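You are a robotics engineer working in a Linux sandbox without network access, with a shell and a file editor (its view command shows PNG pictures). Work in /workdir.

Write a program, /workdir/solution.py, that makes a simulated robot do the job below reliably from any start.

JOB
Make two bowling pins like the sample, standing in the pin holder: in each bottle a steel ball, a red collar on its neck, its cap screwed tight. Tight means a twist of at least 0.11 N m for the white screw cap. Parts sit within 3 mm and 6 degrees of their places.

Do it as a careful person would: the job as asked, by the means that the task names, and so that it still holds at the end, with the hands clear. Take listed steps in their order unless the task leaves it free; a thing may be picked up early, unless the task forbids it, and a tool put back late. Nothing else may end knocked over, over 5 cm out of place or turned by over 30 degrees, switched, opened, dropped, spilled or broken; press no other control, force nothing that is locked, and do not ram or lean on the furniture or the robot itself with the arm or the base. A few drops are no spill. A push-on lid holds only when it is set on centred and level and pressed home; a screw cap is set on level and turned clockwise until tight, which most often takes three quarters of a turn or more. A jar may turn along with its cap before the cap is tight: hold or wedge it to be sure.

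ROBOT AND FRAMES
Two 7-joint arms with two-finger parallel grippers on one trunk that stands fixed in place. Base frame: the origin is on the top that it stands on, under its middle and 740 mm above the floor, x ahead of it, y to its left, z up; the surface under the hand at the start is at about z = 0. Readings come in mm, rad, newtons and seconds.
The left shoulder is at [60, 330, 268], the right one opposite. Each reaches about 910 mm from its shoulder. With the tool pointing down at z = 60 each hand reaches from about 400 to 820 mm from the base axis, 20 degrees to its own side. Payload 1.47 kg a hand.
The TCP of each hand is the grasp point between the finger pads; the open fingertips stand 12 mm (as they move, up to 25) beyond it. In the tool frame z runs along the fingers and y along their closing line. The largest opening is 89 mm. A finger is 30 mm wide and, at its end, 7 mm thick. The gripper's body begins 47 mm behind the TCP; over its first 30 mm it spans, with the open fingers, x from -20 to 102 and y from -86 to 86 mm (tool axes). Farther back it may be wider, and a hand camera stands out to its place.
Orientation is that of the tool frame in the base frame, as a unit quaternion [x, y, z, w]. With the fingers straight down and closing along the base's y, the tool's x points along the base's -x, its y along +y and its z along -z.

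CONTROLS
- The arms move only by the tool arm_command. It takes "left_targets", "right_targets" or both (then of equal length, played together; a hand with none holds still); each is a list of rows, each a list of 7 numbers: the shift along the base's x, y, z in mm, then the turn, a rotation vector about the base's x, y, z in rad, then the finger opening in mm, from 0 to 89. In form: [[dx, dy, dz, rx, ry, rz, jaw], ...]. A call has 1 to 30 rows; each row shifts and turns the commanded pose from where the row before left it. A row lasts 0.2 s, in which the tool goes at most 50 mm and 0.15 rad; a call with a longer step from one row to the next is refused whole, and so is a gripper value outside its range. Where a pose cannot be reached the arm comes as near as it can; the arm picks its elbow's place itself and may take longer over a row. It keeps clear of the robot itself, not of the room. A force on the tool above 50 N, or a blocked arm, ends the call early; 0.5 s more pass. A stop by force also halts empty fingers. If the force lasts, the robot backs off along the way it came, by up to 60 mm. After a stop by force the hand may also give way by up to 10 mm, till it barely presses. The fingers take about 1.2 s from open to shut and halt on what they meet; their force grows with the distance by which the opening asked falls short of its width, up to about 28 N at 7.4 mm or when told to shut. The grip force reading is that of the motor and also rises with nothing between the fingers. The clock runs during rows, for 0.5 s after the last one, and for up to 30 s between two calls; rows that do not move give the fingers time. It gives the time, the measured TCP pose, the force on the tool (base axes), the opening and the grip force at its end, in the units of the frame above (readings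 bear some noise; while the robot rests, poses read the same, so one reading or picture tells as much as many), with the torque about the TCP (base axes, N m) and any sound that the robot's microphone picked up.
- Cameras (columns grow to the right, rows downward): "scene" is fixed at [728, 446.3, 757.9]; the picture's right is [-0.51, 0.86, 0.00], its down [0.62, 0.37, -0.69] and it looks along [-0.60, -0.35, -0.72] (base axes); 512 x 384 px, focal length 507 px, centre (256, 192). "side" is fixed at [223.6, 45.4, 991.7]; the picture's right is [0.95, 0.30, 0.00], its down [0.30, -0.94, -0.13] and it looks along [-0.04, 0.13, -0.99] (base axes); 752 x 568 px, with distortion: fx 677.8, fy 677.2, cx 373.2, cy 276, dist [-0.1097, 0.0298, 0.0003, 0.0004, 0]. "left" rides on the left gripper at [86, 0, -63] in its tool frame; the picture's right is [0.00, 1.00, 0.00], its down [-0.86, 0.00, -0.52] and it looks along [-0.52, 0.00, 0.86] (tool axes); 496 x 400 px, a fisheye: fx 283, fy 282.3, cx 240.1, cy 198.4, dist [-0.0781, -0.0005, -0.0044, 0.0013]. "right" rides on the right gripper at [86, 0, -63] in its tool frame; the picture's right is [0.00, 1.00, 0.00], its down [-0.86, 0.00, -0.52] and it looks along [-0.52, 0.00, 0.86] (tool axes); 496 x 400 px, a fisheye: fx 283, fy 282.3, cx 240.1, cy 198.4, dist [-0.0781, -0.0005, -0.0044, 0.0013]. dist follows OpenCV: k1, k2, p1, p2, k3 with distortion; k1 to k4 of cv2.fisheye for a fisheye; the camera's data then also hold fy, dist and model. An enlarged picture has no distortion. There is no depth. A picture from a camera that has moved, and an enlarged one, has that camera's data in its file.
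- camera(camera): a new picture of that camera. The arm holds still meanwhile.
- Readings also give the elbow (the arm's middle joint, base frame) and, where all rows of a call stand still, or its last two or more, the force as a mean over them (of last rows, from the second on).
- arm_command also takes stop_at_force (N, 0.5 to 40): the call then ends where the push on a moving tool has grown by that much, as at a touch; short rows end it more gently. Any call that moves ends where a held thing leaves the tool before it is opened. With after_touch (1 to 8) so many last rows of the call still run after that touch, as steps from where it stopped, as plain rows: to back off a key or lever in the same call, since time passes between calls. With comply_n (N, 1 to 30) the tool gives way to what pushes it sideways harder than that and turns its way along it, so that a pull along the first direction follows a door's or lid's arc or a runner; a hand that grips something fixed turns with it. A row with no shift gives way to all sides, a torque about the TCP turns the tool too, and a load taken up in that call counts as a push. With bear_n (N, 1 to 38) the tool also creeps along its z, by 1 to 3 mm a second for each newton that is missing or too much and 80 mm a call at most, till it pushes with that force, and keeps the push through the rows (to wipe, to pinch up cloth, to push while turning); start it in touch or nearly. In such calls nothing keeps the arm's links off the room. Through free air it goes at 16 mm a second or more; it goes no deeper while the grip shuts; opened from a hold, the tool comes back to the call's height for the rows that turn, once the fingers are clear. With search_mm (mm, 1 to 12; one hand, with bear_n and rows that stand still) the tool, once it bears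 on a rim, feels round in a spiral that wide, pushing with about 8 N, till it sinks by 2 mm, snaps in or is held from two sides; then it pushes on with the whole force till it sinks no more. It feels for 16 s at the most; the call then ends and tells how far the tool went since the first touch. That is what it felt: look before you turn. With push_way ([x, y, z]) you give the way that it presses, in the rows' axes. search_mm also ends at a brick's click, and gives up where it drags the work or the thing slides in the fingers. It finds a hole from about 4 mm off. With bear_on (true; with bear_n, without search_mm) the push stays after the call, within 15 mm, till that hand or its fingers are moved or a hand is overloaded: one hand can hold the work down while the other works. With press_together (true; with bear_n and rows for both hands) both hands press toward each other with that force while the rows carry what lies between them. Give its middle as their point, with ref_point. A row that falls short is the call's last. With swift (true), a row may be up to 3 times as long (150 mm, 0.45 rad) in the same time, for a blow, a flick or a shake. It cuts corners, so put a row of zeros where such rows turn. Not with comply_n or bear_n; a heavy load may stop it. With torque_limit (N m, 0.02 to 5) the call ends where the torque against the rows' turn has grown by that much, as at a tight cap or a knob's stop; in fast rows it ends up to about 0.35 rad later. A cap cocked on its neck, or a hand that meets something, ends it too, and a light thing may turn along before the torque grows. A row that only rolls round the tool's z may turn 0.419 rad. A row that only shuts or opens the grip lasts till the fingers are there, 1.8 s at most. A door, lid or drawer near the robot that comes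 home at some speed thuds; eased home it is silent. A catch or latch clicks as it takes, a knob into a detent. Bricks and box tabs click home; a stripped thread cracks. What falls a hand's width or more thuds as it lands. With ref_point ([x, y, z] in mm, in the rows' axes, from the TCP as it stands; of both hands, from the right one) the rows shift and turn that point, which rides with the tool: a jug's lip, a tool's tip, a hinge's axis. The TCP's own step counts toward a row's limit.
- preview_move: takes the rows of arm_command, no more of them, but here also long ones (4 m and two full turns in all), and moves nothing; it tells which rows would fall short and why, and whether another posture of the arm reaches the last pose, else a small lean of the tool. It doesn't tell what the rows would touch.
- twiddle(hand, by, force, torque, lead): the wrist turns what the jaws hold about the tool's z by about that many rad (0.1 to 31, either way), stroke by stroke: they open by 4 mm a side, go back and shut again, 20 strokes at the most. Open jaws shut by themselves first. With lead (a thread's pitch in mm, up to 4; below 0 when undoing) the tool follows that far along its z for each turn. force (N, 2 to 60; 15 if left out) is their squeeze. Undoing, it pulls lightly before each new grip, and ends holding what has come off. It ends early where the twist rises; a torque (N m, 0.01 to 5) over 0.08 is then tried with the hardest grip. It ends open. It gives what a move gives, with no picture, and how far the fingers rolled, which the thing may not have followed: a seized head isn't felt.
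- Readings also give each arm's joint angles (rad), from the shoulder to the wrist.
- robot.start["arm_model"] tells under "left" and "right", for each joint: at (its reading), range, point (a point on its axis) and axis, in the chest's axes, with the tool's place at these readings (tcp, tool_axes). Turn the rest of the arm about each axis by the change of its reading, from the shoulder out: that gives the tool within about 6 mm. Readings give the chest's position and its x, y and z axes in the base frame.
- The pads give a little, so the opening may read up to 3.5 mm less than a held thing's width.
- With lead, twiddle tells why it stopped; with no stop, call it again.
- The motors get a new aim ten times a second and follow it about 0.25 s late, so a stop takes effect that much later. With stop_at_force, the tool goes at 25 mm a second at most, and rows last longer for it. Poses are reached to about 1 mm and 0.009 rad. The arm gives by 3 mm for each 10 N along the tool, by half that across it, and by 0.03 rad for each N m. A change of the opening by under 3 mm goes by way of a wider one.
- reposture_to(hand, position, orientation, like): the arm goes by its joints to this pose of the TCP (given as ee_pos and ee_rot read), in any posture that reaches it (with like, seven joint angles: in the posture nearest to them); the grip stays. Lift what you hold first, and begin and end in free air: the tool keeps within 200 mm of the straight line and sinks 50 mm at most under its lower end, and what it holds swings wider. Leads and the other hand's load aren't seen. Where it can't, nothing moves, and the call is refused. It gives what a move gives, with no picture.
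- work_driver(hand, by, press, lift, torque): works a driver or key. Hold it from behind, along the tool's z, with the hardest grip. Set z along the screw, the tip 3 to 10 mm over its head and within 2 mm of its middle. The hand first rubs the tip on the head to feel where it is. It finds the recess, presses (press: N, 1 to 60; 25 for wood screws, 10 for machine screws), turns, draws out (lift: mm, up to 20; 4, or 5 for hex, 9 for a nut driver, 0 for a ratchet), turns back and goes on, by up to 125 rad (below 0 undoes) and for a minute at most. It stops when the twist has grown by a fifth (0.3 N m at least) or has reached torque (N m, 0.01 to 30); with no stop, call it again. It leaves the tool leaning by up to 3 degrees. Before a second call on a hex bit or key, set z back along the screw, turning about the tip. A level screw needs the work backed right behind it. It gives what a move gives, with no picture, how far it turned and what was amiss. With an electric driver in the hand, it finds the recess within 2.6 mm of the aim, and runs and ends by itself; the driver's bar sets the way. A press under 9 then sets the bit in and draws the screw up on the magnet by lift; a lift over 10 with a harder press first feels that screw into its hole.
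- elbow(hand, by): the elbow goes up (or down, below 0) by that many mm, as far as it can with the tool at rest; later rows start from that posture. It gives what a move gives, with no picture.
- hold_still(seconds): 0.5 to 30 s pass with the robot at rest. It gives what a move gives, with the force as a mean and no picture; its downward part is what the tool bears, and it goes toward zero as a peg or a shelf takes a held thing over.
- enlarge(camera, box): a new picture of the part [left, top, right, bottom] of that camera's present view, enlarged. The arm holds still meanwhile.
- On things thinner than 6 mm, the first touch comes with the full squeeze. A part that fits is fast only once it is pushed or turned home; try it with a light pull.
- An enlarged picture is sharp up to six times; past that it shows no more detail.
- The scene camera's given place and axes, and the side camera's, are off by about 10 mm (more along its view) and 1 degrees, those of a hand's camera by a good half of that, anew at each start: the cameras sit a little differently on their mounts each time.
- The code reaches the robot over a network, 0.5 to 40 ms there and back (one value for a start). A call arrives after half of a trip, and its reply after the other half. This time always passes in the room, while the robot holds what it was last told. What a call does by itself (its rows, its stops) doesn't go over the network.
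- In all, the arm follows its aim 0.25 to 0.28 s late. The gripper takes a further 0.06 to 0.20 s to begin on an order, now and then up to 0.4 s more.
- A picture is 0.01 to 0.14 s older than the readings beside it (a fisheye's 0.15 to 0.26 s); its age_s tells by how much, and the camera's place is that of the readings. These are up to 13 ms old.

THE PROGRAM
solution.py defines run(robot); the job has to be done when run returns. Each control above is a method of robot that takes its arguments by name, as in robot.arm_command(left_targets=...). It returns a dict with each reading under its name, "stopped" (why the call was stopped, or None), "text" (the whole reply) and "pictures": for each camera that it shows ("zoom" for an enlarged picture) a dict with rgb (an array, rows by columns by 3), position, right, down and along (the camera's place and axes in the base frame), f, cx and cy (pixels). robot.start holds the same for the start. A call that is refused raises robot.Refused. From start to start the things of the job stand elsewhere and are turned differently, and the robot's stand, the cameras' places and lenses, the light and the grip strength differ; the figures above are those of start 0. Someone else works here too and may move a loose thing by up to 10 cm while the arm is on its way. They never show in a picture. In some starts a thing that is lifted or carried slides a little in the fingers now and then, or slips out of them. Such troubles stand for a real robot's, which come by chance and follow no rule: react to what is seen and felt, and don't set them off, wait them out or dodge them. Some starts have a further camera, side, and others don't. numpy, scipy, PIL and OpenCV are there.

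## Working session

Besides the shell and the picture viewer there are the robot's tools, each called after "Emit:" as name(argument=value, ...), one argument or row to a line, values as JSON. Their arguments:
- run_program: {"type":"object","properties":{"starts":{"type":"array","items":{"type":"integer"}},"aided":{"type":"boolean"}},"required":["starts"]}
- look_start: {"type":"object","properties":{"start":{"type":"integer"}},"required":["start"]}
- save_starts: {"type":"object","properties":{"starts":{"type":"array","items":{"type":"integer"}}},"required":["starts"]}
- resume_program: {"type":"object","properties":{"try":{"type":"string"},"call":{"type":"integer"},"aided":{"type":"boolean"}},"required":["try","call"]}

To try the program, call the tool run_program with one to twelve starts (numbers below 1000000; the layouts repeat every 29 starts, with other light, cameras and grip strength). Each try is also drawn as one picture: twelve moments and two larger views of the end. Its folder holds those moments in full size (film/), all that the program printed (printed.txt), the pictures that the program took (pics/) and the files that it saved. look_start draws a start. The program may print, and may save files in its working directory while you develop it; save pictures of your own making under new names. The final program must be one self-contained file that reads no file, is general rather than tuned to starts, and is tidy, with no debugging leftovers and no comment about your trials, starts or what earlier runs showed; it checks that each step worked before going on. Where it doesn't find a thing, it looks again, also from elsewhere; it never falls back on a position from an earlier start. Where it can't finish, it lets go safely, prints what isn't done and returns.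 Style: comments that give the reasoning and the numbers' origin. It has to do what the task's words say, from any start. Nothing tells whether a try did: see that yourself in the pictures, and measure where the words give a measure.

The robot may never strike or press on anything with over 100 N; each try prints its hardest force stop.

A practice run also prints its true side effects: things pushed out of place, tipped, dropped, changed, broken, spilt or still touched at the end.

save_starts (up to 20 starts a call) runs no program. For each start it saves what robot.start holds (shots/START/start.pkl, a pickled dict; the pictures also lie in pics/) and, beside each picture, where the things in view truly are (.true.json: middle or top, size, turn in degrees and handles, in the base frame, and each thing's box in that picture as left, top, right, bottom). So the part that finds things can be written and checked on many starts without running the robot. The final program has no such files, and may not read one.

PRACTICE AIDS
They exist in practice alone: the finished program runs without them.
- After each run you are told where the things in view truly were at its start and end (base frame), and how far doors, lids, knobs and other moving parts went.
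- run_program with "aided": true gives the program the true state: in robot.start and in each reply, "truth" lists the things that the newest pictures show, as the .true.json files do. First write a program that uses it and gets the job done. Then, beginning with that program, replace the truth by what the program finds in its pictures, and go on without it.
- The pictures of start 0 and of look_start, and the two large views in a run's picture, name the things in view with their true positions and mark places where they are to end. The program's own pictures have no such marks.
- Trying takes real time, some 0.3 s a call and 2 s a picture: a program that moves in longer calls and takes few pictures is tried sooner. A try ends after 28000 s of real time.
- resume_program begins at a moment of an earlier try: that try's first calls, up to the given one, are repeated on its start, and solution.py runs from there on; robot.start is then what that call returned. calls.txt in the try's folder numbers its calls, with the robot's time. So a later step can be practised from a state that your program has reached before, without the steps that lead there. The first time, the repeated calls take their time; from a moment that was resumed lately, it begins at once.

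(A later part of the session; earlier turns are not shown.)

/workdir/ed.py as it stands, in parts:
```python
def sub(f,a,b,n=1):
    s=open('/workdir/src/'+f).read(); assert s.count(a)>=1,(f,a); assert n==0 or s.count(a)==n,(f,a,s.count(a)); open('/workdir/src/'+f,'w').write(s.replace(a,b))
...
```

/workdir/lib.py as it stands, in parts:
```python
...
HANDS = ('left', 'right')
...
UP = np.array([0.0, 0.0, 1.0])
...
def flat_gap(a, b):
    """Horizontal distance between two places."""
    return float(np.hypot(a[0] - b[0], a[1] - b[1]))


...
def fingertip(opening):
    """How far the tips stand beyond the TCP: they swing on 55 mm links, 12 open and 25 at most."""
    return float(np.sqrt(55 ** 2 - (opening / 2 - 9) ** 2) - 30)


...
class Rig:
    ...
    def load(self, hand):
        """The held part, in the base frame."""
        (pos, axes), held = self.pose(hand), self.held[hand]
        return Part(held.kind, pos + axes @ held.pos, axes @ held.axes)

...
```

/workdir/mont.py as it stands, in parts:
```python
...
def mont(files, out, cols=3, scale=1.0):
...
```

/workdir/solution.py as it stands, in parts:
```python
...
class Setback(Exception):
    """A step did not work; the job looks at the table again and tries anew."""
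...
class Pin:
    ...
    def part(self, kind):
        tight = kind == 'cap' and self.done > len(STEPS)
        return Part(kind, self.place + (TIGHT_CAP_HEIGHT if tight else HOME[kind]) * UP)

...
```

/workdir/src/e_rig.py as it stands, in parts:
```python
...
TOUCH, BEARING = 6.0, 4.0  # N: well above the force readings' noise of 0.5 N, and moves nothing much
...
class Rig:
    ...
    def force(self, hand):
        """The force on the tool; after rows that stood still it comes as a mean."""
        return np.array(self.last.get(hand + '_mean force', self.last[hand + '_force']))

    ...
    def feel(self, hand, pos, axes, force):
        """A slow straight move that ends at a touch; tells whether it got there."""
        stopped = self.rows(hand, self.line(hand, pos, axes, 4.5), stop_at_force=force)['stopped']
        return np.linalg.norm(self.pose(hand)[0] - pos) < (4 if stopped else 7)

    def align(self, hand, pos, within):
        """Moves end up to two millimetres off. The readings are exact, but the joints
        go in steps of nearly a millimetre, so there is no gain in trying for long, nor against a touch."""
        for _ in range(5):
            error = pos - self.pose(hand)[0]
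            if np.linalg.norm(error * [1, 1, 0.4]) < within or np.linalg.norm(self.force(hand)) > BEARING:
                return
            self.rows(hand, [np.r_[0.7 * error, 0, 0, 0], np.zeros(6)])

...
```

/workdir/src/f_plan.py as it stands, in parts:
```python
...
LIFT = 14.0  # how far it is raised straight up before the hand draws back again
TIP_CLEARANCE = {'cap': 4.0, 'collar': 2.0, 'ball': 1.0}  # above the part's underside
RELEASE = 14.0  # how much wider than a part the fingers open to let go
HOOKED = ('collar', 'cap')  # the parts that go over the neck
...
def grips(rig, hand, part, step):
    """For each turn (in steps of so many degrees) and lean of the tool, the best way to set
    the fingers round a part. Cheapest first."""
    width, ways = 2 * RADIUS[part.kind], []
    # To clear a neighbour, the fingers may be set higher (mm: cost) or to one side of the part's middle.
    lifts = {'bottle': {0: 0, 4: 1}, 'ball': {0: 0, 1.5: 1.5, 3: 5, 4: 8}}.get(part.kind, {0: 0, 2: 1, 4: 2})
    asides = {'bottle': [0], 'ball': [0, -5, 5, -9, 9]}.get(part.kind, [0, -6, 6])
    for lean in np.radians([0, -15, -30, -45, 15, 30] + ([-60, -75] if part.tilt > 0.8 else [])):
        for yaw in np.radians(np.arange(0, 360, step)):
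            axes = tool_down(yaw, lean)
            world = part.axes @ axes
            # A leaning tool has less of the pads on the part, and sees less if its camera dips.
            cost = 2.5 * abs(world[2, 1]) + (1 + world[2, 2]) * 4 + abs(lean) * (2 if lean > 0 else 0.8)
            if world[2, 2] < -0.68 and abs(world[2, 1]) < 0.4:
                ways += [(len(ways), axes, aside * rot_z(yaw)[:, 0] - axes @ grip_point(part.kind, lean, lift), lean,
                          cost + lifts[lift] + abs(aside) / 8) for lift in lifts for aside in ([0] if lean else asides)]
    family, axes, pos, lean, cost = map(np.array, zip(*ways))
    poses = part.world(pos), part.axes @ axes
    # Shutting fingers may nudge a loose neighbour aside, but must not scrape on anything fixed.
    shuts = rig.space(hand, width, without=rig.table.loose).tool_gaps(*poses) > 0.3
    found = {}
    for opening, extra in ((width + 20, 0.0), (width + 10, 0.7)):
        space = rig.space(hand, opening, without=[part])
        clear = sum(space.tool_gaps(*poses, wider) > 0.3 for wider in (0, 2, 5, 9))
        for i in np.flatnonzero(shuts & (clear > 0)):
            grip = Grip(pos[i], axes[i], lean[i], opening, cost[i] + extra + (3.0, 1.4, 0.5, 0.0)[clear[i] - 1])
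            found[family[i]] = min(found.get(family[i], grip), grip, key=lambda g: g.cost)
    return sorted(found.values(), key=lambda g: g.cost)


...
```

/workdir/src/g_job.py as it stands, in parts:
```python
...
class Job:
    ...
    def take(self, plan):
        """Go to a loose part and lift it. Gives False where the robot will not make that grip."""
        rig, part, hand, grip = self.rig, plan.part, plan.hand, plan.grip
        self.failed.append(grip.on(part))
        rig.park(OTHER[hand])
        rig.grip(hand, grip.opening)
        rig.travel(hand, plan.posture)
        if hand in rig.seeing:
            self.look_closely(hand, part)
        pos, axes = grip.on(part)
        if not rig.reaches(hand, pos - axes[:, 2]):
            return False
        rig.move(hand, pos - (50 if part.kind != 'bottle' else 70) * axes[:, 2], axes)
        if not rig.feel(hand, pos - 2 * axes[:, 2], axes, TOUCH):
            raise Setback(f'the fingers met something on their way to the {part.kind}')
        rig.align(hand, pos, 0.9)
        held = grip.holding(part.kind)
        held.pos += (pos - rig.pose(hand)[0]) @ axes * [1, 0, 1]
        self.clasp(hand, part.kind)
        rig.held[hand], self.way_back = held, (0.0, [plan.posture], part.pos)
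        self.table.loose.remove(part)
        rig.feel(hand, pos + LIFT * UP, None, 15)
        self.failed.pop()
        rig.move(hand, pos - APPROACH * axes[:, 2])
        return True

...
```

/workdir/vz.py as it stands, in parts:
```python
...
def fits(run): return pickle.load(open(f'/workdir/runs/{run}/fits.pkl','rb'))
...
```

Emit:
run_program(
  starts=[195,196,197,198,199,200,201,202,203,204,205,206],
)

```text
start 195: the program ran to its end; ended at 531 s after 327 calls; force stops 0; side effects: none; picture: runs/050_start195/film.png
truly, at the start (base frame, mm): empty white bottle middle [486.0, 23.0, 19.0], turned 93.0 degrees; steel ball middle [179.0, 169.0, 8.0], turned -160.0 degrees; red collar middle [169.0, 301.0, 5.0], turned 8.0 degrees; empty white bottle middle [369.0, 187.0, 62.0], turned -90.0 degrees; steel ball middle [319.0, 408.0, 14.0], turned 31.0 degrees; red collar middle [201.0, 389.0, 9.0], turned 72.0 degrees; white screw cap middle [435.0, 150.0, 10.0], turned -154.0 degrees; white screw cap middle [370.0, 386.0, 16.0], turned -154.0 degrees; pin work board middle [310.0, 160.0, 73.0], turned 90.0 degrees; red t-shirt middle [348.0, 580.0, 22.0]; pin holder middle [270.0, 160.0, 15.0], turned 90.0 degrees; folded t-shirt middle [89.0, 550.0, 31.0], turned 91.0 degrees; folded t-shirt middle [90.0, 558.0, 10.0], turned 89.0 degrees; green long-sleeved shirt middle [319.0, -251.0, 26.0]
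truly, at the end (base frame, mm): empty white bottle middle [273.0, 119.0, 68.0], turned -152.0 degrees; steel ball middle [273.0, 119.0, 24.0], turned -117.0 degrees; red collar middle [273.0, 120.0, 101.0], turned 48.0 degrees; empty white bottle middle [272.0, 204.0, 68.0], turned -58.0 degrees; steel ball middle [272.0, 204.0, 24.0], turned 74.0 degrees; red collar middle [272.0, 205.0, 101.0], turned 93.0 degrees; white screw cap middle [273.0, 119.0, 118.0], turned 64.0 degrees; white screw cap middle [272.0, 204.0, 118.0], turned -22.0 degrees; red t-shirt middle [348.0, 580.0, 22.0]; green long-sleeved shirt middle [319.0, -251.0, 26.0]; folded t-shirt middle [89.0, 550.0, 31.0], turned 91.0 degrees; folded t-shirt middle [90.0, 558.0, 10.0], turned 89.0 degrees
Both pins are made.

start 196: the program ran to its end; ended at 593 s after 385 calls; force stops 0; side effects: none; picture: runs/050_start196/film.png
truly, at the start (base frame, mm): empty white bottle middle [386.0, 346.0, 62.0], turned -84.0 degrees; steel ball middle [171.0, 502.0, 8.0], turned -103.0 degrees; red collar middle [423.0, 478.0, 9.0], turned -69.0 degrees; empty white bottle middle [395.0, 72.0, 62.0], turned -1.0 degrees; steel ball middle [186.0, 434.0, 8.0], turned -55.0 degrees; red collar middle [270.0, 535.0, 5.0], turned -128.0 degrees; white screw cap middle [470.0, 279.0, 10.0], turned -157.0 degrees; white screw cap middle [464.0, 150.0, 10.0], turned -62.0 degrees; folded t-shirt middle [89.0, 650.0, 31.0], turned 91.0 degrees; folded t-shirt middle [89.0, 658.0, 10.0], turned 89.0 degrees; green long-sleeved shirt middle [319.0, -151.0, 26.0]; pin work board middle [310.0, 260.0, 73.0], turned 90.0 degrees; red t-shirt middle [348.0, 680.0, 22.0]; pin holder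 middle [270.0, 260.0, 15.0], turned 90.0 degrees
truly, at the end (base frame, mm): empty white bottle middle [270.0, 305.0, 68.0], turned -108.0 degrees; steel ball middle [270.0, 305.0, 24.0], turned -119.0 degrees; red collar middle [269.0, 218.0, 101.0], turned 3.0 degrees; empty white bottle middle [269.0, 218.0, 68.0], turned 46.0 degrees; steel ball middle [269.0, 218.0, 24.0], turned -117.0 degrees; red collar middle [270.0, 306.0, 101.0], turned 173.0 degrees; white screw cap middle [270.0, 305.0, 118.0], turned 56.0 degrees; white screw cap middle [269.0, 218.0, 118.0], turned 151.0 degrees; red t-shirt middle [348.0, 680.0, 22.0]; green long-sleeved shirt middle [319.0, -151.0, 26.0]; folded t-shirt middle [89.0, 650.0, 31.0], turned 91.0 degrees; folded t-shirt middle [89.0, 658.0, 10.0], turned 89.0 degrees
Setback: the collar slipped out of the left hand
Both pins are made.

start 197: the program ran to its end; ended at 518 s after 341 calls; force stops 0; side effects: none; picture: runs/050_start197/film.png
truly, at the start (base frame, mm): empty white bottle middle [382.0, -32.0, 62.0], turned 67.0 degrees; steel ball middle [370.0, 328.0, 14.0], turned -141.0 degrees; red collar middle [159.0, 136.0, 5.0], turned 41.0 degrees; empty white bottle middle [136.0, 232.0, 56.0], turned -105.0 degrees; steel ball middle [377.0, 164.0, 14.0], turned -9.0 degrees; red collar middle [464.0, 231.0, 5.0], turned -60.0 degrees; white screw cap middle [352.0, 415.0, 14.0], turned -115.0 degrees; white screw cap middle [464.0, 57.0, 10.0], turned 109.0 degrees; red t-shirt middle [348.0, 580.0, 22.0]; pin work board middle [310.0, 160.0, 73.0], turned 90.0 degrees; pin holder middle [270.0, 160.0, 15.0], turned 90.0 degrees; folded t-shirt middle [89.0, 550.0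, 31.0], turned 91.0 degrees; green long-sleeved shirt middle [319.0, -251.0, 26.0]; folded t-shirt middle [90.0, 558.0, 10.0], turned 89.0 degrees
truly, at the end (base frame, mm): empty white bottle middle [271.0, 116.0, 68.0], turned 93.0 degrees; steel ball middle [269.0, 202.0, 24.0], turned -159.0 degrees; red collar middle [270.0, 116.0, 101.0], turned 35.0 degrees; empty white bottle middle [269.0, 202.0, 68.0], turned -93.0 degrees; steel ball middle [271.0, 116.0, 24.0], turned -98.0 degrees; red collar middle [270.0, 201.0, 101.0], turned -29.0 degrees; white screw cap middle [269.0, 202.0, 118.0], turned 134.0 degrees; white screw cap middle [271.0, 116.0, 118.0], turned -63.0 degrees; red t-shirt middle [348.0, 580.0, 22.0]; green long-sleeved shirt middle [319.0, -251.0, 26.0]; folded t-shirt middle [89.0, 550.0, 31.0], turned 91.0 degrees; folded t-shirt middle [90.0, 558.0, 10.0], turned 89.0 degrees
Both pins are made.

start 198: the program ran to its end; ended at 593 s after 383 calls; force stops 0; side effects: none; picture: runs/050_start198/film.png
truly, at the start (base frame, mm): empty white bottle middle [402.0, 82.0, 56.0], turned 87.0 degrees; steel ball middle [383.0, 199.0, 8.0], turned -100.0 degrees; red collar middle [202.0, 313.0, 11.0], turned 125.0 degrees; empty white bottle middle [287.0, -117.0, 62.0], turned -44.0 degrees; steel ball middle [312.0, 236.0, 26.0], turned -56.0 degrees; red collar middle [359.0, 308.0, 11.0], turned 144.0 degrees; white screw cap middle [97.0, 207.0, 10.0], turned 149.0 degrees; white screw cap middle [148.0, 9.0, 13.0], turned 17.0 degrees; red t-shirt middle [298.0, 530.0, 22.0]; pin work board middle [260.0, 110.0, 73.0], turned 90.0 degrees; pin holder middle [220.0, 110.0, 15.0], turned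 90.0 degrees
truly, at the end (base frame, mm): empty white bottle middle [219.0, 152.0, 68.0], turned 64.0 degrees; steel ball middle [219.0, 68.0, 24.0], turned -130.0 degrees; red collar middle [218.0, 151.0, 101.0], turned -150.0 degrees; empty white bottle middle [219.0, 68.0, 68.0], turned -32.0 degrees; steel ball middle [219.0, 152.0, 24.0], turned 2.0 degrees; red collar middle [218.0, 69.0, 101.0], turned 144.0 degrees; white screw cap middle [219.0, 152.0, 118.0], turned -45.0 degrees; white screw cap middle [219.0, 68.0, 118.0], turned -119.0 degrees; red t-shirt middle [298.0, 530.0, 22.0]; green long-sleeved shirt middle [269.0, -301.0, 26.0]
Setback: the right hand did not get hold of the cap
Both pins are made.

start 199: the program ran to its end; ended at 518 s after 335 calls; force stops 0; side effects: none; picture: runs/050_start199/film.png
truly, at the start (base frame, mm): empty white bottle middle [399.0, -32.0, 56.0], turned -49.0 degrees; steel ball middle [377.0, 277.0, 8.0], turned -126.0 degrees; red collar middle [113.0, 230.0, 5.0], turned 71.0 degrees; empty white bottle middle [136.0, -44.0, 56.0], turned 14.0 degrees; steel ball middle [395.0, 76.0, 8.0], turned -104.0 degrees; red collar middle [344.0, 99.0, 11.0], turned -97.0 degrees; white screw cap middle [256.0, 278.0, 16.0], turned -14.0 degrees; white screw cap middle [149.0, 85.0, 13.0], turned 60.0 degrees; red t-shirt middle [298.0, 530.0, 22.0]; pin work board middle [260.0, 110.0, 73.0], turned 90.0 degrees; pin holder middle [220.0, 110.0, 15.0], turned 90.0 degrees
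truly, at the end (base frame, mm): empty white bottle middle [220.0, 153.0, 68.0], turned -40.0 degrees; steel ball middle [220.0, 153.0, 24.0], turned -131.0 degrees; red collar middle [221.0, 154.0, 101.0], turned 86.0 degrees; empty white bottle middle [218.0, 69.0, 68.0], turned 50.0 degrees; steel ball middle [218.0, 69.0, 24.0], turned -119.0 degrees; red collar middle [218.0, 69.0, 101.0], turned -66.0 degrees; white screw cap middle [220.0, 153.0, 118.0], turned 148.0 degrees; white screw cap middle [218.0, 69.0, 118.0], turned -130.0 degrees; red t-shirt middle [298.0, 530.0, 22.0]; green long-sleeved shirt middle [269.0, -301.0, 26.0]
Both pins are made.

start 200: the program ran to its end; ended at 515 s after 330 calls; force stops 0; side effects: none; picture: runs/050_start200/film.png
truly, at the start (base frame, mm): empty white bottle middle [382.0, -12.0, 62.0], turned 33.0 degrees; steel ball middle [190.0, 297.0, 8.0], turned -114.0 degrees; red collar middle [341.0, 434.0, 5.0], turned -99.0 degrees; empty white bottle middle [403.0, 147.0, 62.0], turned -171.0 degrees; steel ball middle [352.0, 123.0, 14.0], turned 129.0 degrees; red collar middle [143.0, 182.0, 5.0], turned -105.0 degrees; white screw cap middle [154.0, 71.0, 10.0], turned 70.0 degrees; white screw cap middle [408.0, 368.0, 16.0], turned -18.0 degrees; pin work board middle [310.0, 160.0, 73.0], turned 90.0 degrees; red t-shirt middle [348.0, 580.0, 22.0]; pin holder middle [270.0, 160.0, 15.0], turned 90.0 degrees; green long-sleeved shirt middle [319.0, -251.0, 26.0]; folded t-shirt middle [89.0, 550.0, 31.0], turned 91.0 degrees
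truly, at the end (base frame, mm): empty white bottle middle [269.0, 117.0, 68.0], turned 30.0 degrees; steel ball middle [270.0, 204.0, 24.0], turned -70.0 degrees; red collar middle [270.0, 204.0, 101.0], turned -143.0 degrees; empty white bottle middle [270.0, 204.0, 68.0], turned -159.0 degrees; steel ball middle [269.0, 117.0, 24.0], turned 122.0 degrees; red collar middle [268.0, 117.0, 101.0], turned -105.0 degrees; white screw cap middle [269.0, 117.0, 118.0], turned -102.0 degrees; white screw cap middle [270.0, 204.0, 118.0], turned 125.0 degrees; red t-shirt middle [348.0, 580.0, 22.0]; green long-sleeved shirt middle [319.0, -251.0, 26.0]; folded t-shirt middle [89.0, 550.0, 31.0], turned 91.0 degrees; folded t-shirt middle [90.0, 558.0, 10.0], turned 89.0 degrees
Both pins are made.

start 201: the program ran to its end; ended at 508 s after 332 calls; force stops 0; side effects: none; picture: runs/050_start201/film.png
truly, at the start (base frame, mm): empty white bottle middle [278.0, 125.0, 62.0], turned 102.0 degrees; steel ball middle [196.0, 228.0, 8.0], turned 166.0 degrees; red collar middle [452.0, 206.0, 5.0], turned -2.0 degrees; empty white bottle middle [355.0, 57.0, 62.0], turned -177.0 degrees; steel ball middle [335.0, 341.0, 14.0], turned -79.0 degrees; red collar middle [458.0, 328.0, 5.0], turned -35.0 degrees; white screw cap middle [420.0, 102.0, 13.0], turned -26.0 degrees; white screw cap middle [97.0, 429.0, 10.0], turned 94.0 degrees; red t-shirt middle [348.0, 680.0, 22.0]; pin work board middle [310.0, 260.0, 73.0], turned 90.0 degrees; pin holder middle [270.0, 260.0, 15.0], turned 90.0 degrees; green long-sleeved shirt middle [319.0, -151.0, 26.0]; folded t-shirt middle [89.0, 650.0, 31.0], turned 91.0 degrees
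truly, at the end (base frame, mm): empty white bottle middle [270.0, 304.0, 68.0], turned 117.0 degrees; steel ball middle [271.0, 218.0, 24.0], turned 149.0 degrees; red collar middle [270.0, 218.0, 101.0], turned 17.0 degrees; empty white bottle middle [271.0, 218.0, 68.0], turned -167.0 degrees; steel ball middle [270.0, 304.0, 24.0], turned -146.0 degrees; red collar middle [271.0, 304.0, 101.0], turned -72.0 degrees; white screw cap middle [271.0, 218.0, 118.0], turned -173.0 degrees; white screw cap middle [270.0, 304.0, 118.0], turned -151.0 degrees; red t-shirt middle [348.0, 680.0, 22.0]; green long-sleeved shirt middle [319.0, -151.0, 26.0]; folded t-shirt middle [89.0, 650.0, 31.0], turned 91.0 degrees; folded t-shirt middle [89.0, 658.0, 10.0], turned 89.0 degrees
Both pins are made.

start 202: the program ran to its end; ended at 627 s after 383 calls; force stops 0; side effects: none; picture: runs/050_start202/film.png
truly, at the start (base frame, mm): empty white bottle middle [380.0, 169.0, 56.0], turned -90.0 degrees; steel ball middle [388.0, 404.0, 8.0], turned -44.0 degrees; red collar middle [358.0, 485.0, 11.0], turned 124.0 degrees; empty white bottle middle [250.0, 103.0, 62.0], turned 64.0 degrees; steel ball middle [113.0, 192.0, 8.0], turned -90.0 degrees; red collar middle [314.0, 332.0, 11.0], turned 34.0 degrees; white screw cap middle [397.0, 580.0, 10.0], turned -77.0 degrees; white screw cap middle [74.0, 452.0, 10.0], turned 146.0 degrees; green long-sleeved shirt middle [269.0, -101.0, 26.0]; pin work board middle [260.0, 310.0, 73.0], turned 90.0 degrees; red t-shirt middle [298.0, 730.0, 22.0]; pin holder middle [220.0, 310.0, 15.0], turned 90.0 degrees
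truly, at the end (base frame, mm): empty white bottle middle [219.0, 359.0, 68.0], turned -179.0 degrees; steel ball middle [219.0, 359.0, 24.0], turned 33.0 degrees; red collar middle [218.0, 358.0, 101.0], turned -1.0 degrees; empty white bottle middle [218.0, 270.0, 68.0], turned 67.0 degrees; steel ball middle [218.0, 270.0, 24.0], turned -177.0 degrees; red collar middle [218.0, 270.0, 101.0], turned 23.0 degrees; white screw cap middle [219.0, 359.0, 118.0], turned -43.0 degrees; white screw cap middle [218.0, 270.0, 118.0], turned -157.0 degrees; red t-shirt middle [298.0, 730.0, 22.0]; green long-sleeved shirt middle [269.0, -101.0, 26.0]
Setback: the collar slipped out of the left hand
Both pins are made.

start 203: the program ran to its end; ended at 511 s after 328 calls; force stops 0; side effects: none; picture: runs/050_start203/film.png
truly, at the start (base frame, mm): empty white bottle middle [165.0, 276.0, 56.0], turned 17.0 degrees; steel ball middle [282.0, 435.0, 8.0], turned 57.0 degrees; red collar middle [421.0, 133.0, 9.0], turned -120.0 degrees; empty white bottle middle [149.0, 149.0, 56.0], turned 64.0 degrees; steel ball middle [317.0, 404.0, 14.0], turned -59.0 degrees; red collar middle [400.0, 259.0, 11.0], turned 12.0 degrees; white screw cap middle [298.0, 42.0, 16.0], turned -175.0 degrees; white screw cap middle [348.0, -55.0, 16.0], turned -147.0 degrees; pin work board middle [310.0, 160.0, 73.0], turned 90.0 degrees; pin holder middle [270.0, 160.0, 15.0], turned 90.0 degrees; red t-shirt middle [348.0, 580.0, 22.0]; green long-sleeved shirt middle [319.0, -251.0, 26.0]
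truly, at the end (base frame, mm): empty white bottle middle [271.0, 204.0, 68.0], turned 13.0 degrees; steel ball middle [271.0, 204.0, 24.0], turned -170.0 degrees; red collar middle [272.0, 116.0, 101.0], turned -139.0 degrees; empty white bottle middle [271.0, 117.0, 68.0], turned 57.0 degrees; steel ball middle [271.0, 117.0, 24.0], turned 105.0 degrees; red collar middle [271.0, 204.0, 101.0], turned 19.0 degrees; white screw cap middle [271.0, 204.0, 118.0], turned 31.0 degrees; white screw cap middle [271.0, 117.0, 118.0], turned 49.0 degrees; red t-shirt middle [348.0, 580.0, 22.0]; green long-sleeved shirt middle [319.0, -251.0, 26.0]; folded t-shirt middle [89.0, 550.0, 31.0], turned 91.0 degrees; folded t-shirt middle [89.0, 558.0, 10.0], turned 89.0 degrees
Both pins are made.

start 204: the program ran to its end; ended at 511 s after 324 calls; force stops 0; side effects: none; picture: runs/050_start204/film.png
truly, at the start (base frame, mm): empty white bottle middle [167.0, 115.0, 56.0], turned -161.0 degrees; steel ball middle [390.0, 22.0, 14.0], turned -156.0 degrees; red collar middle [453.0, 98.0, 5.0], turned -51.0 degrees; empty white bottle middle [461.0, 233.0, 56.0], turned 148.0 degrees; steel ball middle [171.0, -7.0, 8.0], turned -75.0 degrees; red collar middle [359.0, 171.0, 11.0], turned -148.0 degrees; white screw cap middle [206.0, 297.0, 15.0], turned -84.0 degrees; white screw cap middle [408.0, 352.0, 16.0], turned -45.0 degrees; red t-shirt middle [348.0, 580.0, 22.0]; pin work board middle [310.0, 160.0, 73.0], turned 90.0 degrees; pin holder middle [270.0, 160.0, 15.0], turned 90.0 degrees; green long-sleeved shirt middle [319.0, -251.0, 26.0]; folded t-shirt middle [89.0, 550.0, 31.0], turned 91.0 degrees; folded t-shirt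 middle [90.0, 558.0, 10.0], turned 89.0 degrees
truly, at the end (base frame, mm): empty white bottle middle [272.0, 118.0, 68.0], turned -160.0 degrees; steel ball middle [270.0, 205.0, 24.0], turned -141.0 degrees; red collar middle [272.0, 119.0, 101.0], turned -51.0 degrees; empty white bottle middle [270.0, 205.0, 68.0], turned 178.0 degrees; steel ball middle [272.0, 118.0, 24.0], turned -95.0 degrees; red collar middle [269.0, 204.0, 101.0], turned -135.0 degrees; white screw cap middle [272.0, 118.0, 118.0], turned 164.0 degrees; white screw cap middle [270.0, 205.0, 118.0], turned 120.0 degrees; red t-shirt middle [348.0, 580.0, 22.0]; green long-sleeved shirt middle [319.0, -251.0, 26.0]; folded t-shirt middle [89.0, 550.0, 31.0], turned 91.0 degrees; folded t-shirt middle [90.0, 558.0, 10.0], turned 89.0 degrees
Both pins are made.

start 205: the program ran to its end; ended at 513 s after 341 calls; force stops 0; side effects: none; picture: runs/050_start205/film.png
truly, at the start (base frame, mm): empty white bottle middle [454.0, 65.0, 56.0], turned -126.0 degrees; steel ball middle [340.0, 349.0, 14.0], turned 63.0 degrees; red collar middle [454.0, 195.0, 5.0], turned 43.0 degrees; empty white bottle middle [479.0, 144.0, 19.0], turned 88.0 degrees; steel ball middle [271.0, 504.0, 8.0], turned -69.0 degrees; red collar middle [453.0, 315.0, 5.0], turned 167.0 degrees; white screw cap middle [168.0, -16.0, 10.0], turned 125.0 degrees; white screw cap middle [313.0, -28.0, 16.0], turned -54.0 degrees; pin work board middle [310.0, 160.0, 73.0], turned 90.0 degrees; red t-shirt middle [348.0, 580.0, 22.0]; pin holder middle [270.0, 160.0, 15.0], turned 90.0 degrees; green long-sleeved shirt middle [319.0, -251.0, 26.0]; folded t-shirt middle [89.0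, 550.0, 31.0], turned 91.0 degrees
truly, at the end (base frame, mm): empty white bottle middle [272.0, 119.0, 68.0], turned -80.0 degrees; steel ball middle [272.0, 119.0, 24.0], turned 7.0 degrees; red collar middle [273.0, 119.0, 101.0], turned 4.0 degrees; empty white bottle middle [271.0, 205.0, 68.0], turned -56.0 degrees; steel ball middle [271.0, 205.0, 24.0], turned -176.0 degrees; red collar middle [271.0, 204.0, 101.0], turned 131.0 degrees; white screw cap middle [271.0, 205.0, 118.0], turned -38.0 degrees; white screw cap middle [272.0, 119.0, 118.0], turned 161.0 degrees; red t-shirt middle [348.0, 580.0, 22.0]; green long-sleeved shirt middle [319.0, -251.0, 26.0]; folded t-shirt middle [89.0, 550.0, 31.0], turned 91.0 degrees; folded t-shirt middle [90.0, 558.0, 10.0], turned 89.0 degrees
Both pins are made.

start 206: the program ran to its end; ended at 507 s after 334 calls; force stops 0; side effects: none; picture: runs/050_start206/film.png
truly, at the start (base frame, mm): empty white bottle middle [403.0, 145.0, 56.0], turned -33.0 degrees; steel ball middle [275.0, 322.0, 24.0], turned 157.0 degrees; red collar middle [265.0, 310.0, 11.0], turned 90.0 degrees; empty white bottle middle [416.0, 241.0, 56.0], turned -29.0 degrees; steel ball middle [319.0, 102.0, 14.0], turned 108.0 degrees; red collar middle [362.0, 328.0, 10.0], turned 77.0 degrees; white screw cap middle [325.0, 10.0, 16.0], turned -15.0 degrees; white screw cap middle [96.0, 141.0, 10.0], turned 164.0 degrees; pin work board middle [260.0, 110.0, 73.0], turned 90.0 degrees; red t-shirt middle [298.0, 530.0, 22.0]; pin holder middle [220.0, 110.0, 15.0], turned 90.0 degrees
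truly, at the end (base frame, mm): empty white bottle middle [220.0, 69.0, 68.0], turned -53.0 degrees; steel ball middle [220.0, 155.0, 24.0], turned -156.0 degrees; red collar middle [221.0, 68.0, 101.0], turned 84.0 degrees; empty white bottle middle [220.0, 155.0, 68.0], turned -65.0 degrees; steel ball middle [220.0, 69.0, 24.0], turned 84.0 degrees; red collar middle [219.0, 154.0, 101.0], turned 96.0 degrees; white screw cap middle [220.0, 69.0, 118.0], turned 172.0 degrees; white screw cap middle [220.0, 155.0, 118.0], turned -38.0 degrees; red t-shirt middle [298.0, 530.0, 22.0]; green long-sleeved shirt middle [269.0, -301.0, 26.0]
Both pins are made.
```

View /workdir/runs/050_start202/film.png

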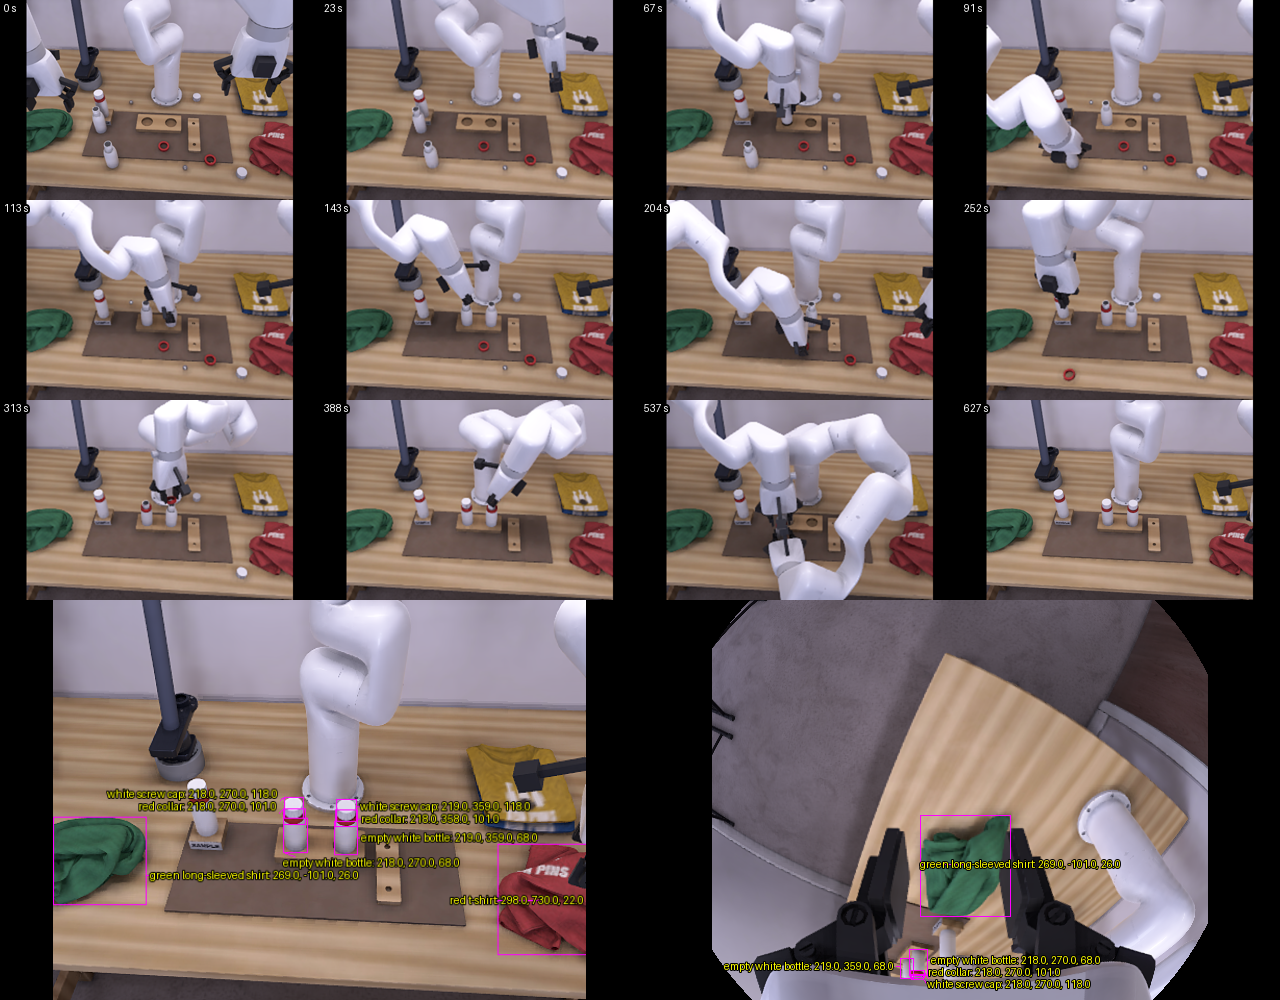

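```bash
cd /workdir; for s in 196 202; do grep -n -i -B2 "left the tool\|thud" runs/050_start$s/calls.txt | cut -c1-200 | head -8; done; sed -n 1,3p runs/050_start196/calls.txt | cut -c1-200; md5sum solution.py
```

```text
1 1.1 s reposture_to
2 3.9 s reposture_to
3 5.7 s reposture_to
c33a1033462a8ec0f0466979a7266600  solution.py
```

```bash
cd /workdir && cat > t58.py <<'EOF'
# slides in the fingers at the first aim, by kind (true place against assumed), and the pads' overlap at the grip
from vz import *; import collections
res=collections.defaultdict(list)
for run in sorted(os.path.basename(r) for r in glob.glob('runs/04[016789]_*')+glob.glob('runs/03[89]_*')):
    if not os.path.exists(f'runs/{run}/fits.pkl'): continue
    seen=set(); prev=None; out=[]
    for F in fits(run):
        w=F['who'].split('<')[0]
        if w=='aim' and prev in('measure','take','look_closely'):
            try: d=pickle.load(open(f'runs/{run}/views/{F["n"]:03d}.pkl','rb'))
            except Exception: continue
            b=F['before']; k=b['kind']; T=[x for x in (d['truth'] or []) if x['name'].split()[-1]==k]
            if T:
                T=min(T,key=lambda x:np.linalg.norm(b['pos']-x['centre'])); e=T['centre']-b['pos']; res[k].append((e[2],T['tilt']))
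                if e[2]<-2 or (k!='ball' and T['tilt']>4): out.append((k,e.round(1).tolist(),T['tilt']))
        prev=w
    slip=[l[13:20] for l in open(f'runs/{run}/printed.txt') if 'slipped' in l]
    if out or slip: print(run,out,slip)
for k,v in res.items(): print(k,len(v),np.percentile(np.array(v)[:,0],[0,2,10,50,90]).round(1))
EOF
python3 t58.py
```

```text
038_start81 [('cap', [-0.5, -0.4, 0.3], 5)] []
039_start41 [] ['collar ']
039_start55 [] ['bottle ']
040_start108 [('bottle', [-0.7, 1.3, -2.0], 0)] []
040_start88 [('cap', [0.5, 0.7, 0.5], 5)] []
041_start129 [('bottle', [-0.6, -0.4, -6.7], 1)] ['collar ']
041_start144 [] ['collar ']
046_start154 [('collar', [-1.6, -0.4, 0.5], 7)] []
046_start157 [('collar', [1.5, -1.5, -4.4], 3)] []
048_start176 [('bottle', [-1.1, -0.3, -3.0], 0)] []
048_start181 [('bottle', [0.1, -0.1, -5.0], 1)] []
048_start182 [] ['collar ']
049_start192 [('cap', [-2.0, 0.4, -2.7], 1)] []
bottle 163 [-6.7 -1.9 -0.7  0.   0.5]
ball 159 [-1.4 -1.1 -0.4  0.1  0.9]
collar 152 [-4.4 -1.  -0.5 -0.   0.6]
cap 153 [-2.7 -1.  -0.6  0.1  0.8]
```

```bash
cd /workdir && cat > t59.py <<'EOF'
# how far the pads reach down a collar's side at the grip
from vz import *
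rows=[]
for run in sorted(glob.glob('runs/04[016789]_*')+glob.glob('runs/03[89]_*')):
    if not os.path.exists(run+'/readings.pkl'): continue
    Q=pickle.load(open(run+'/readings.pkl','rb')); truth=None
    for i,r in enumerate(Q[:-4]):
        truth=r.get('truth') or truth
        for h in HANDS:
            t=r['args'].get(h+'_targets')
            if t and len(t)==1 and t[0][6]==0 and 33<r[h+'_gripper_width']<37.6 and r[h+'_ee_pos'][2]<55 and truth:
                p=np.array(r[h+'_ee_pos']); A=Rotation.from_quat(r[h+'_ee_rot']).as_matrix(); tip=p+fingertip(37)*A[:,2]
                C=[x for x in truth if x['name'].endswith('collar') and flat_gap(x['centre'],tip)<25]
                if not C: continue
                c=np.array(C[0]['centre']); top=((c+5*UP)-p)@A
                depth=min(10,(fingertip(37)-top[2])/-A[2,2])
                ws=[q[h+'_gripper_width'] for q in Q[i+1:i+8]]; ns=[q['n'] for q in Q[i:i+6]]
                rows.append((depth,np.degrees(np.arccos(-A[2,2])),r[h+'_gripper_width'],min(ws)<30))
                if min(ws)<30: print(run,np.round(rows[-1],1))
a=np.array(rows); print(len(a),'depth',np.percentile(a[:,0],[0,10,50,90,100]).round(1),'lean0',np.percentile(a[a[:,1]<5,0],[0,10,50,90,100]).round(1))
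EOF
python3 t59.py
```

```text
runs/039_start41 [ 5.6 30.2 35.5  1. ]
runs/041_start144 [ 4.1 15.3 35.2  1. ]
runs/048_start182 [ 6.6  0.4 35.   1. ]
164 depth [3.5 4.4 6.4 7.9 8.9] lean0 [3.8 5.7 7.3 8.  8.9]/workdir/t59.py:18: RuntimeWarning: invalid value encountered in arccos
  rows.append((depth,np.degrees(np.arccos(-A[2,2])),r[h+'_gripper_width'],min(ws)<30))
```

```bash
cd /workdir && for s in 196 202; do awk '$2>215 && $2<300 && /camera/ {printf "%s@%s ", $1,$2}' runs/050_start$s/calls.txt; echo; done; python3 - <<'EOF'
import glob,cv2,mont
ims=[]
for s in (196,202):
    r=f'/workdir/runs/050_start{s}'
    C=[l.split() for l in open(r+'/calls.txt')]; cam=[int(c[0]) for c in C if c[3]=='camera']
    sv=[n for n in cam if n>40 and any(0<abs(n-m)<=4 for m in cam)]; nxt=[n for n in cam if n>sv[-1]][0]
    print(s,sv,nxt)
    for n in (sv[0],sv[2],sv[-2],sv[-1]):
        ims.append(cv2.resize(cv2.imread(glob.glob(r+'/pics/%03d_*.png'%n)[0]),(372,300)))
mont.mont(ims,'/workdir/v/m.png',4)
EOF
```

```text
151@220.4 153@222.4 155@225.0 157@229.1 159@231.4 162@240.3 187@274.2 
159@237.8 170@258.9 172@260.6 174@263.4 176@266.2 178@272.8 181@278.1 183@280.4 185@284.2 187@286.1 189@288.3 192@298.1 
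196 [140, 142, 144, 146, 148, 151, 153, 155, 157, 159, 162] 187Traceback (most recent call last):
  File "<stdin>", line 9, in <module>
IndexError: list index out of range
```

View /workdir/v/m.png

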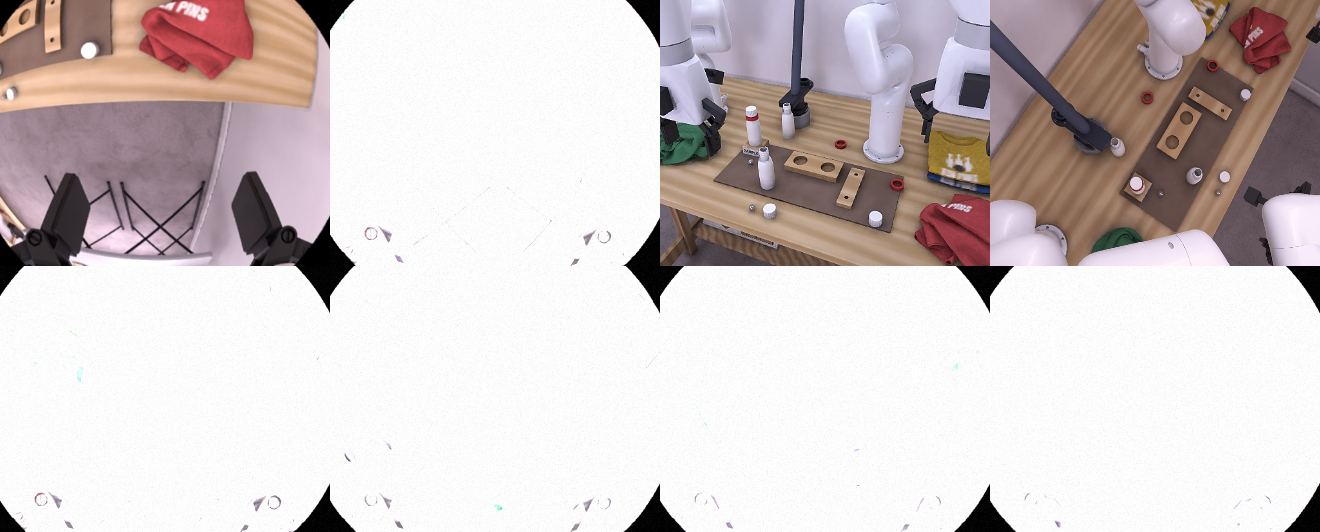

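```bash
cd /workdir && ls runs/050_start202/pics | tr '\n' ' '; echo; ls runs/050_start196/pics | tr '\n' ' '
```

```text
000_left.json 000_left.png 000_right.json 000_right.png 000_scene.json 000_scene.png 000_side.json 000_side.png 003_right.json 003_right.png 006_right.json 006_right.png 009_right.json 009_right.png 011_right.json 011_right.png 014_right.json 014_right.png 018_left.json 018_left.png 020_left.json 020_left.png 022_left.json 022_left.png 026_left.json 026_left.png 028_left.json 028_left.png 034_right.json 034_right.png 046_zoom.json 046_zoom.png 060_zoom.json 060_zoom.png 064_right.json 064_right.png 075_zoom.json 075_zoom.png 091_zoom.json 091_zoom.png 096_right.json 096_right.png 097_zoom.json 097_zoom.png 109_zoom.json 109_zoom.png 122_zoom.json 122_zoom.png 127_left.json 127_left.png 128_zoom.json 128_zoom.png 140_zoom.json 140_zoom.png 154_zoom.json 154_zoom.png 158_right.json 158_right.png 170_zoom.json 170_zoom.png 185_zoom.json 185_zoom.png 189_left.json 189_left.png 202_right.json 202_right.png 204_right.json 204_right.png 206_right.json 206_right.png 209_right.json 209_right.png 211_right.json 211_right.png 214_left.json 214_left.png 217_left.json 217_left.png 219_left.json 219_left.png 221_left.json 221_left.png 223_left.json 223_left.png 227_left.json 227_left.png 235_zoom.json 235_zoom.png 254_zoom.json 254_zoom.png 258_left.json 258_left.png 270_zoom.json 270_zoom.png 284_zoom.json 284_zoom.png 287_left.json 287_left.png 297_zoom.json 297_zoom.png 310_zoom.json 310_zoom.png 314_zoom.json 314_zoom.png 327_zoom.json 327_zoom.png 366_zoom.json 366_zoom.png 372_zoom.json 372_zoom.png 382_zoom.json 382_zoom.png 429_zoom.json 429_zoom.png 
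000_left.json 000_left.png 000_right.json 000_right.png 000_scene.json 000_scene.png 000_side.json 000_side.png 005_right.json 005_right.png 007_right.json 007_right.png 010_right.json 010_right.png 012_right.json 012_right.png 014_right.json 014_right.png 020_left.json 020_left.png 023_left.json 023_left.png 025_left.json 025_left.png 029_left.json 029_left.png 031_left.json 031_left.png 036_right.json 036_right.png 047_zoom.json 047_zoom.png 060_zoom.json 060_zoom.png 065_left.json 065_left.png 078_zoom.json 078_zoom.png 089_zoom.json 089_zoom.png 094_left.json 094_left.png 095_zoom.json 095_zoom.png 109_zoom.json 109_zoom.png 123_zoom.json 123_zoom.png 127_left.json 127_left.png 128_zoom.json 128_zoom.png 138_zoom.json 138_zoom.png 151_zoom.json 151_zoom.png 154_left.json 154_left.png 168_right.json 168_right.png 170_right.json 170_right.png 173_right.json 173_right.png 175_right.json 175_right.png 177_right.json 177_right.png 181_left.json 181_left.png 183_left.json 183_left.png 185_left.json 185_left.png 187_left.json 187_left.png 189_left.json 189_left.png 193_left.json 193_left.png 204_zoom.json 204_zoom.png 217_zoom.json 217_zoom.png 220_left.json 220_left.png 231_zoom.json 231_zoom.png 248_zoom.json 248_zoom.png 254_right.json 254_right.png 265_zoom.json 265_zoom.png 278_zoom.json 278_zoom.png 282_left.json 282_left.png 293_zoom.json 293_zoom.png 306_zoom.json 306_zoom.png 311_zoom.json 311_zoom.png 323_zoom.json 323_zoom.png 369_zoom.json 369_zoom.png 373_zoom.json 373_zoom.png 384_zoom.json 384_zoom.png 429_zoom.json 429_zoom.png 
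```

```bash
cd /workdir && python3 - <<'EOF'
import glob,cv2,mont
ims=[cv2.resize(cv2.imread(glob.glob(f'/workdir/runs/050_start{s}/pics/{n}_*.png')[0]),(372,300)) for s,n in ((202,189),(202,206),(202,227),(196,154),(196,185),(196,193))]
mont.mont(ims,'/workdir/v/m2.png',3)
EOF
```

```text
(no output)
```

View /workdir/v/m2.png

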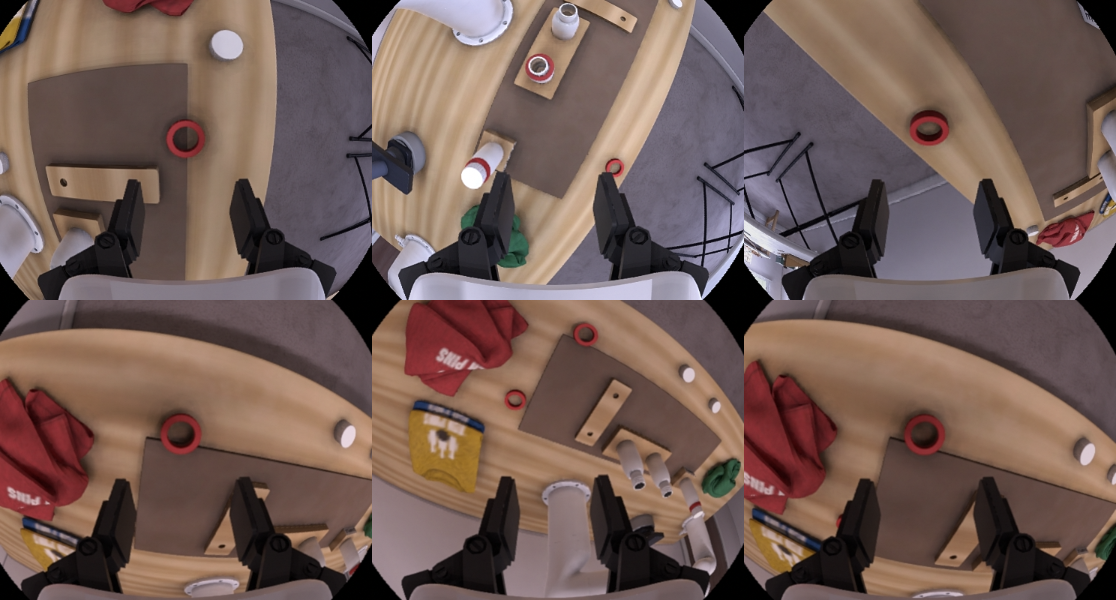

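```bash
cd /workdir && rm -rf /tmp/src_050 && cp -r src /tmp/src_050 && cp solution.py solution_050.py && cat > /tmp/e.py <<'EOF'
from ed import *
sub('f_plan.py',"""TIP_CLEARANCE = {'cap': 4.0, 'collar': 2.0, 'ball': 1.0}  # above the part's underside
""","""# The fingertips' height above a part's underside. Low parts need all of the pads that they can get.
TIP_CLEARANCE = {'cap': 4.0, 'collar': 1.0, 'ball': 1.0}
""")
sub('f_plan.py',"""    lifts = {'bottle': {0: 0, 4: 1}, 'ball': {0: 0, 1.5: 1.5, 3: 5, 4: 8}}.get(part.kind, {0: 0, 2: 1, 4: 2})
""","""    lifts = {'bottle': {0: 0, 4: 1}, 'ball': {0: 0, 1.5: 1.5, 3: 5, 4: 8},
             'collar': {0: 0, 1: 0.7, 3: 2, 5: 3.5}, 'cap': {0: 0, 2: 1, 4: 2}}[part.kind]
""")
sub('e_rig.py','def align(self, hand, pos, within):','def align(self, hand, pos, within, in_height=2.0):')
sub('e_rig.py',"""            if np.linalg.norm(error * [1, 1, 0.4]) < within or np.linalg.norm(self.force(hand)) > BEARING:
""","""            if np.linalg.norm(error / [within, within, in_height]) < 1 or np.linalg.norm(self.force(hand)) > BEARING:
""")
sub('g_job.py',"""        if not rig.feel(hand, pos - 2 * axes[:, 2], axes, TOUCH):
            raise Setback(f'the fingers met something on their way to the {part.kind}')
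        rig.align(hand, pos, 0.9)
""","""        if not rig.feel(hand, pos - axes[:, 2], axes, TOUCH):
            raise Setback(f'the fingers met something on their way to the {part.kind}')
        rig.align(hand, pos, 0.9, 1.3)
""")
EOF
python3 /tmp/e.py && python3 build.py && bash dryall.sh; python3 build.py dev
```

```text
1861 lines
0: ok 47+193 8s 2: ok 47+193 7s 4: ok 52+193 8s 6: ok 49+189 8s 8: ok 51+193 8s 10: ok 48+193 10s 12: ok 51+196 8s 14: ok 46+193 9s 16: ok 49+193 7s 18: ok 51+193 7s 20: ok 48+189 8s 22: ok 50+193 9s 24: ok 49+189 10s 26: ok 54+193 8s 28: ok 53+196 8s 1: ok 48+193 8s 3: ok 47+189 9s 5: ok 47+193 8s 7: ok 48+193 7s 9: ok 47+189 8s 11: ok 61+189 9s 13: ok 51+189 9s 15: ok 46+189 8s 17: ok 46+189 7s 19: ok 50+189 8s 21: ok 51+193 8s 23: ok 45+193 9s 25: ok 49+189 9s 27: ok 51+193 9s 
1861 lines
```

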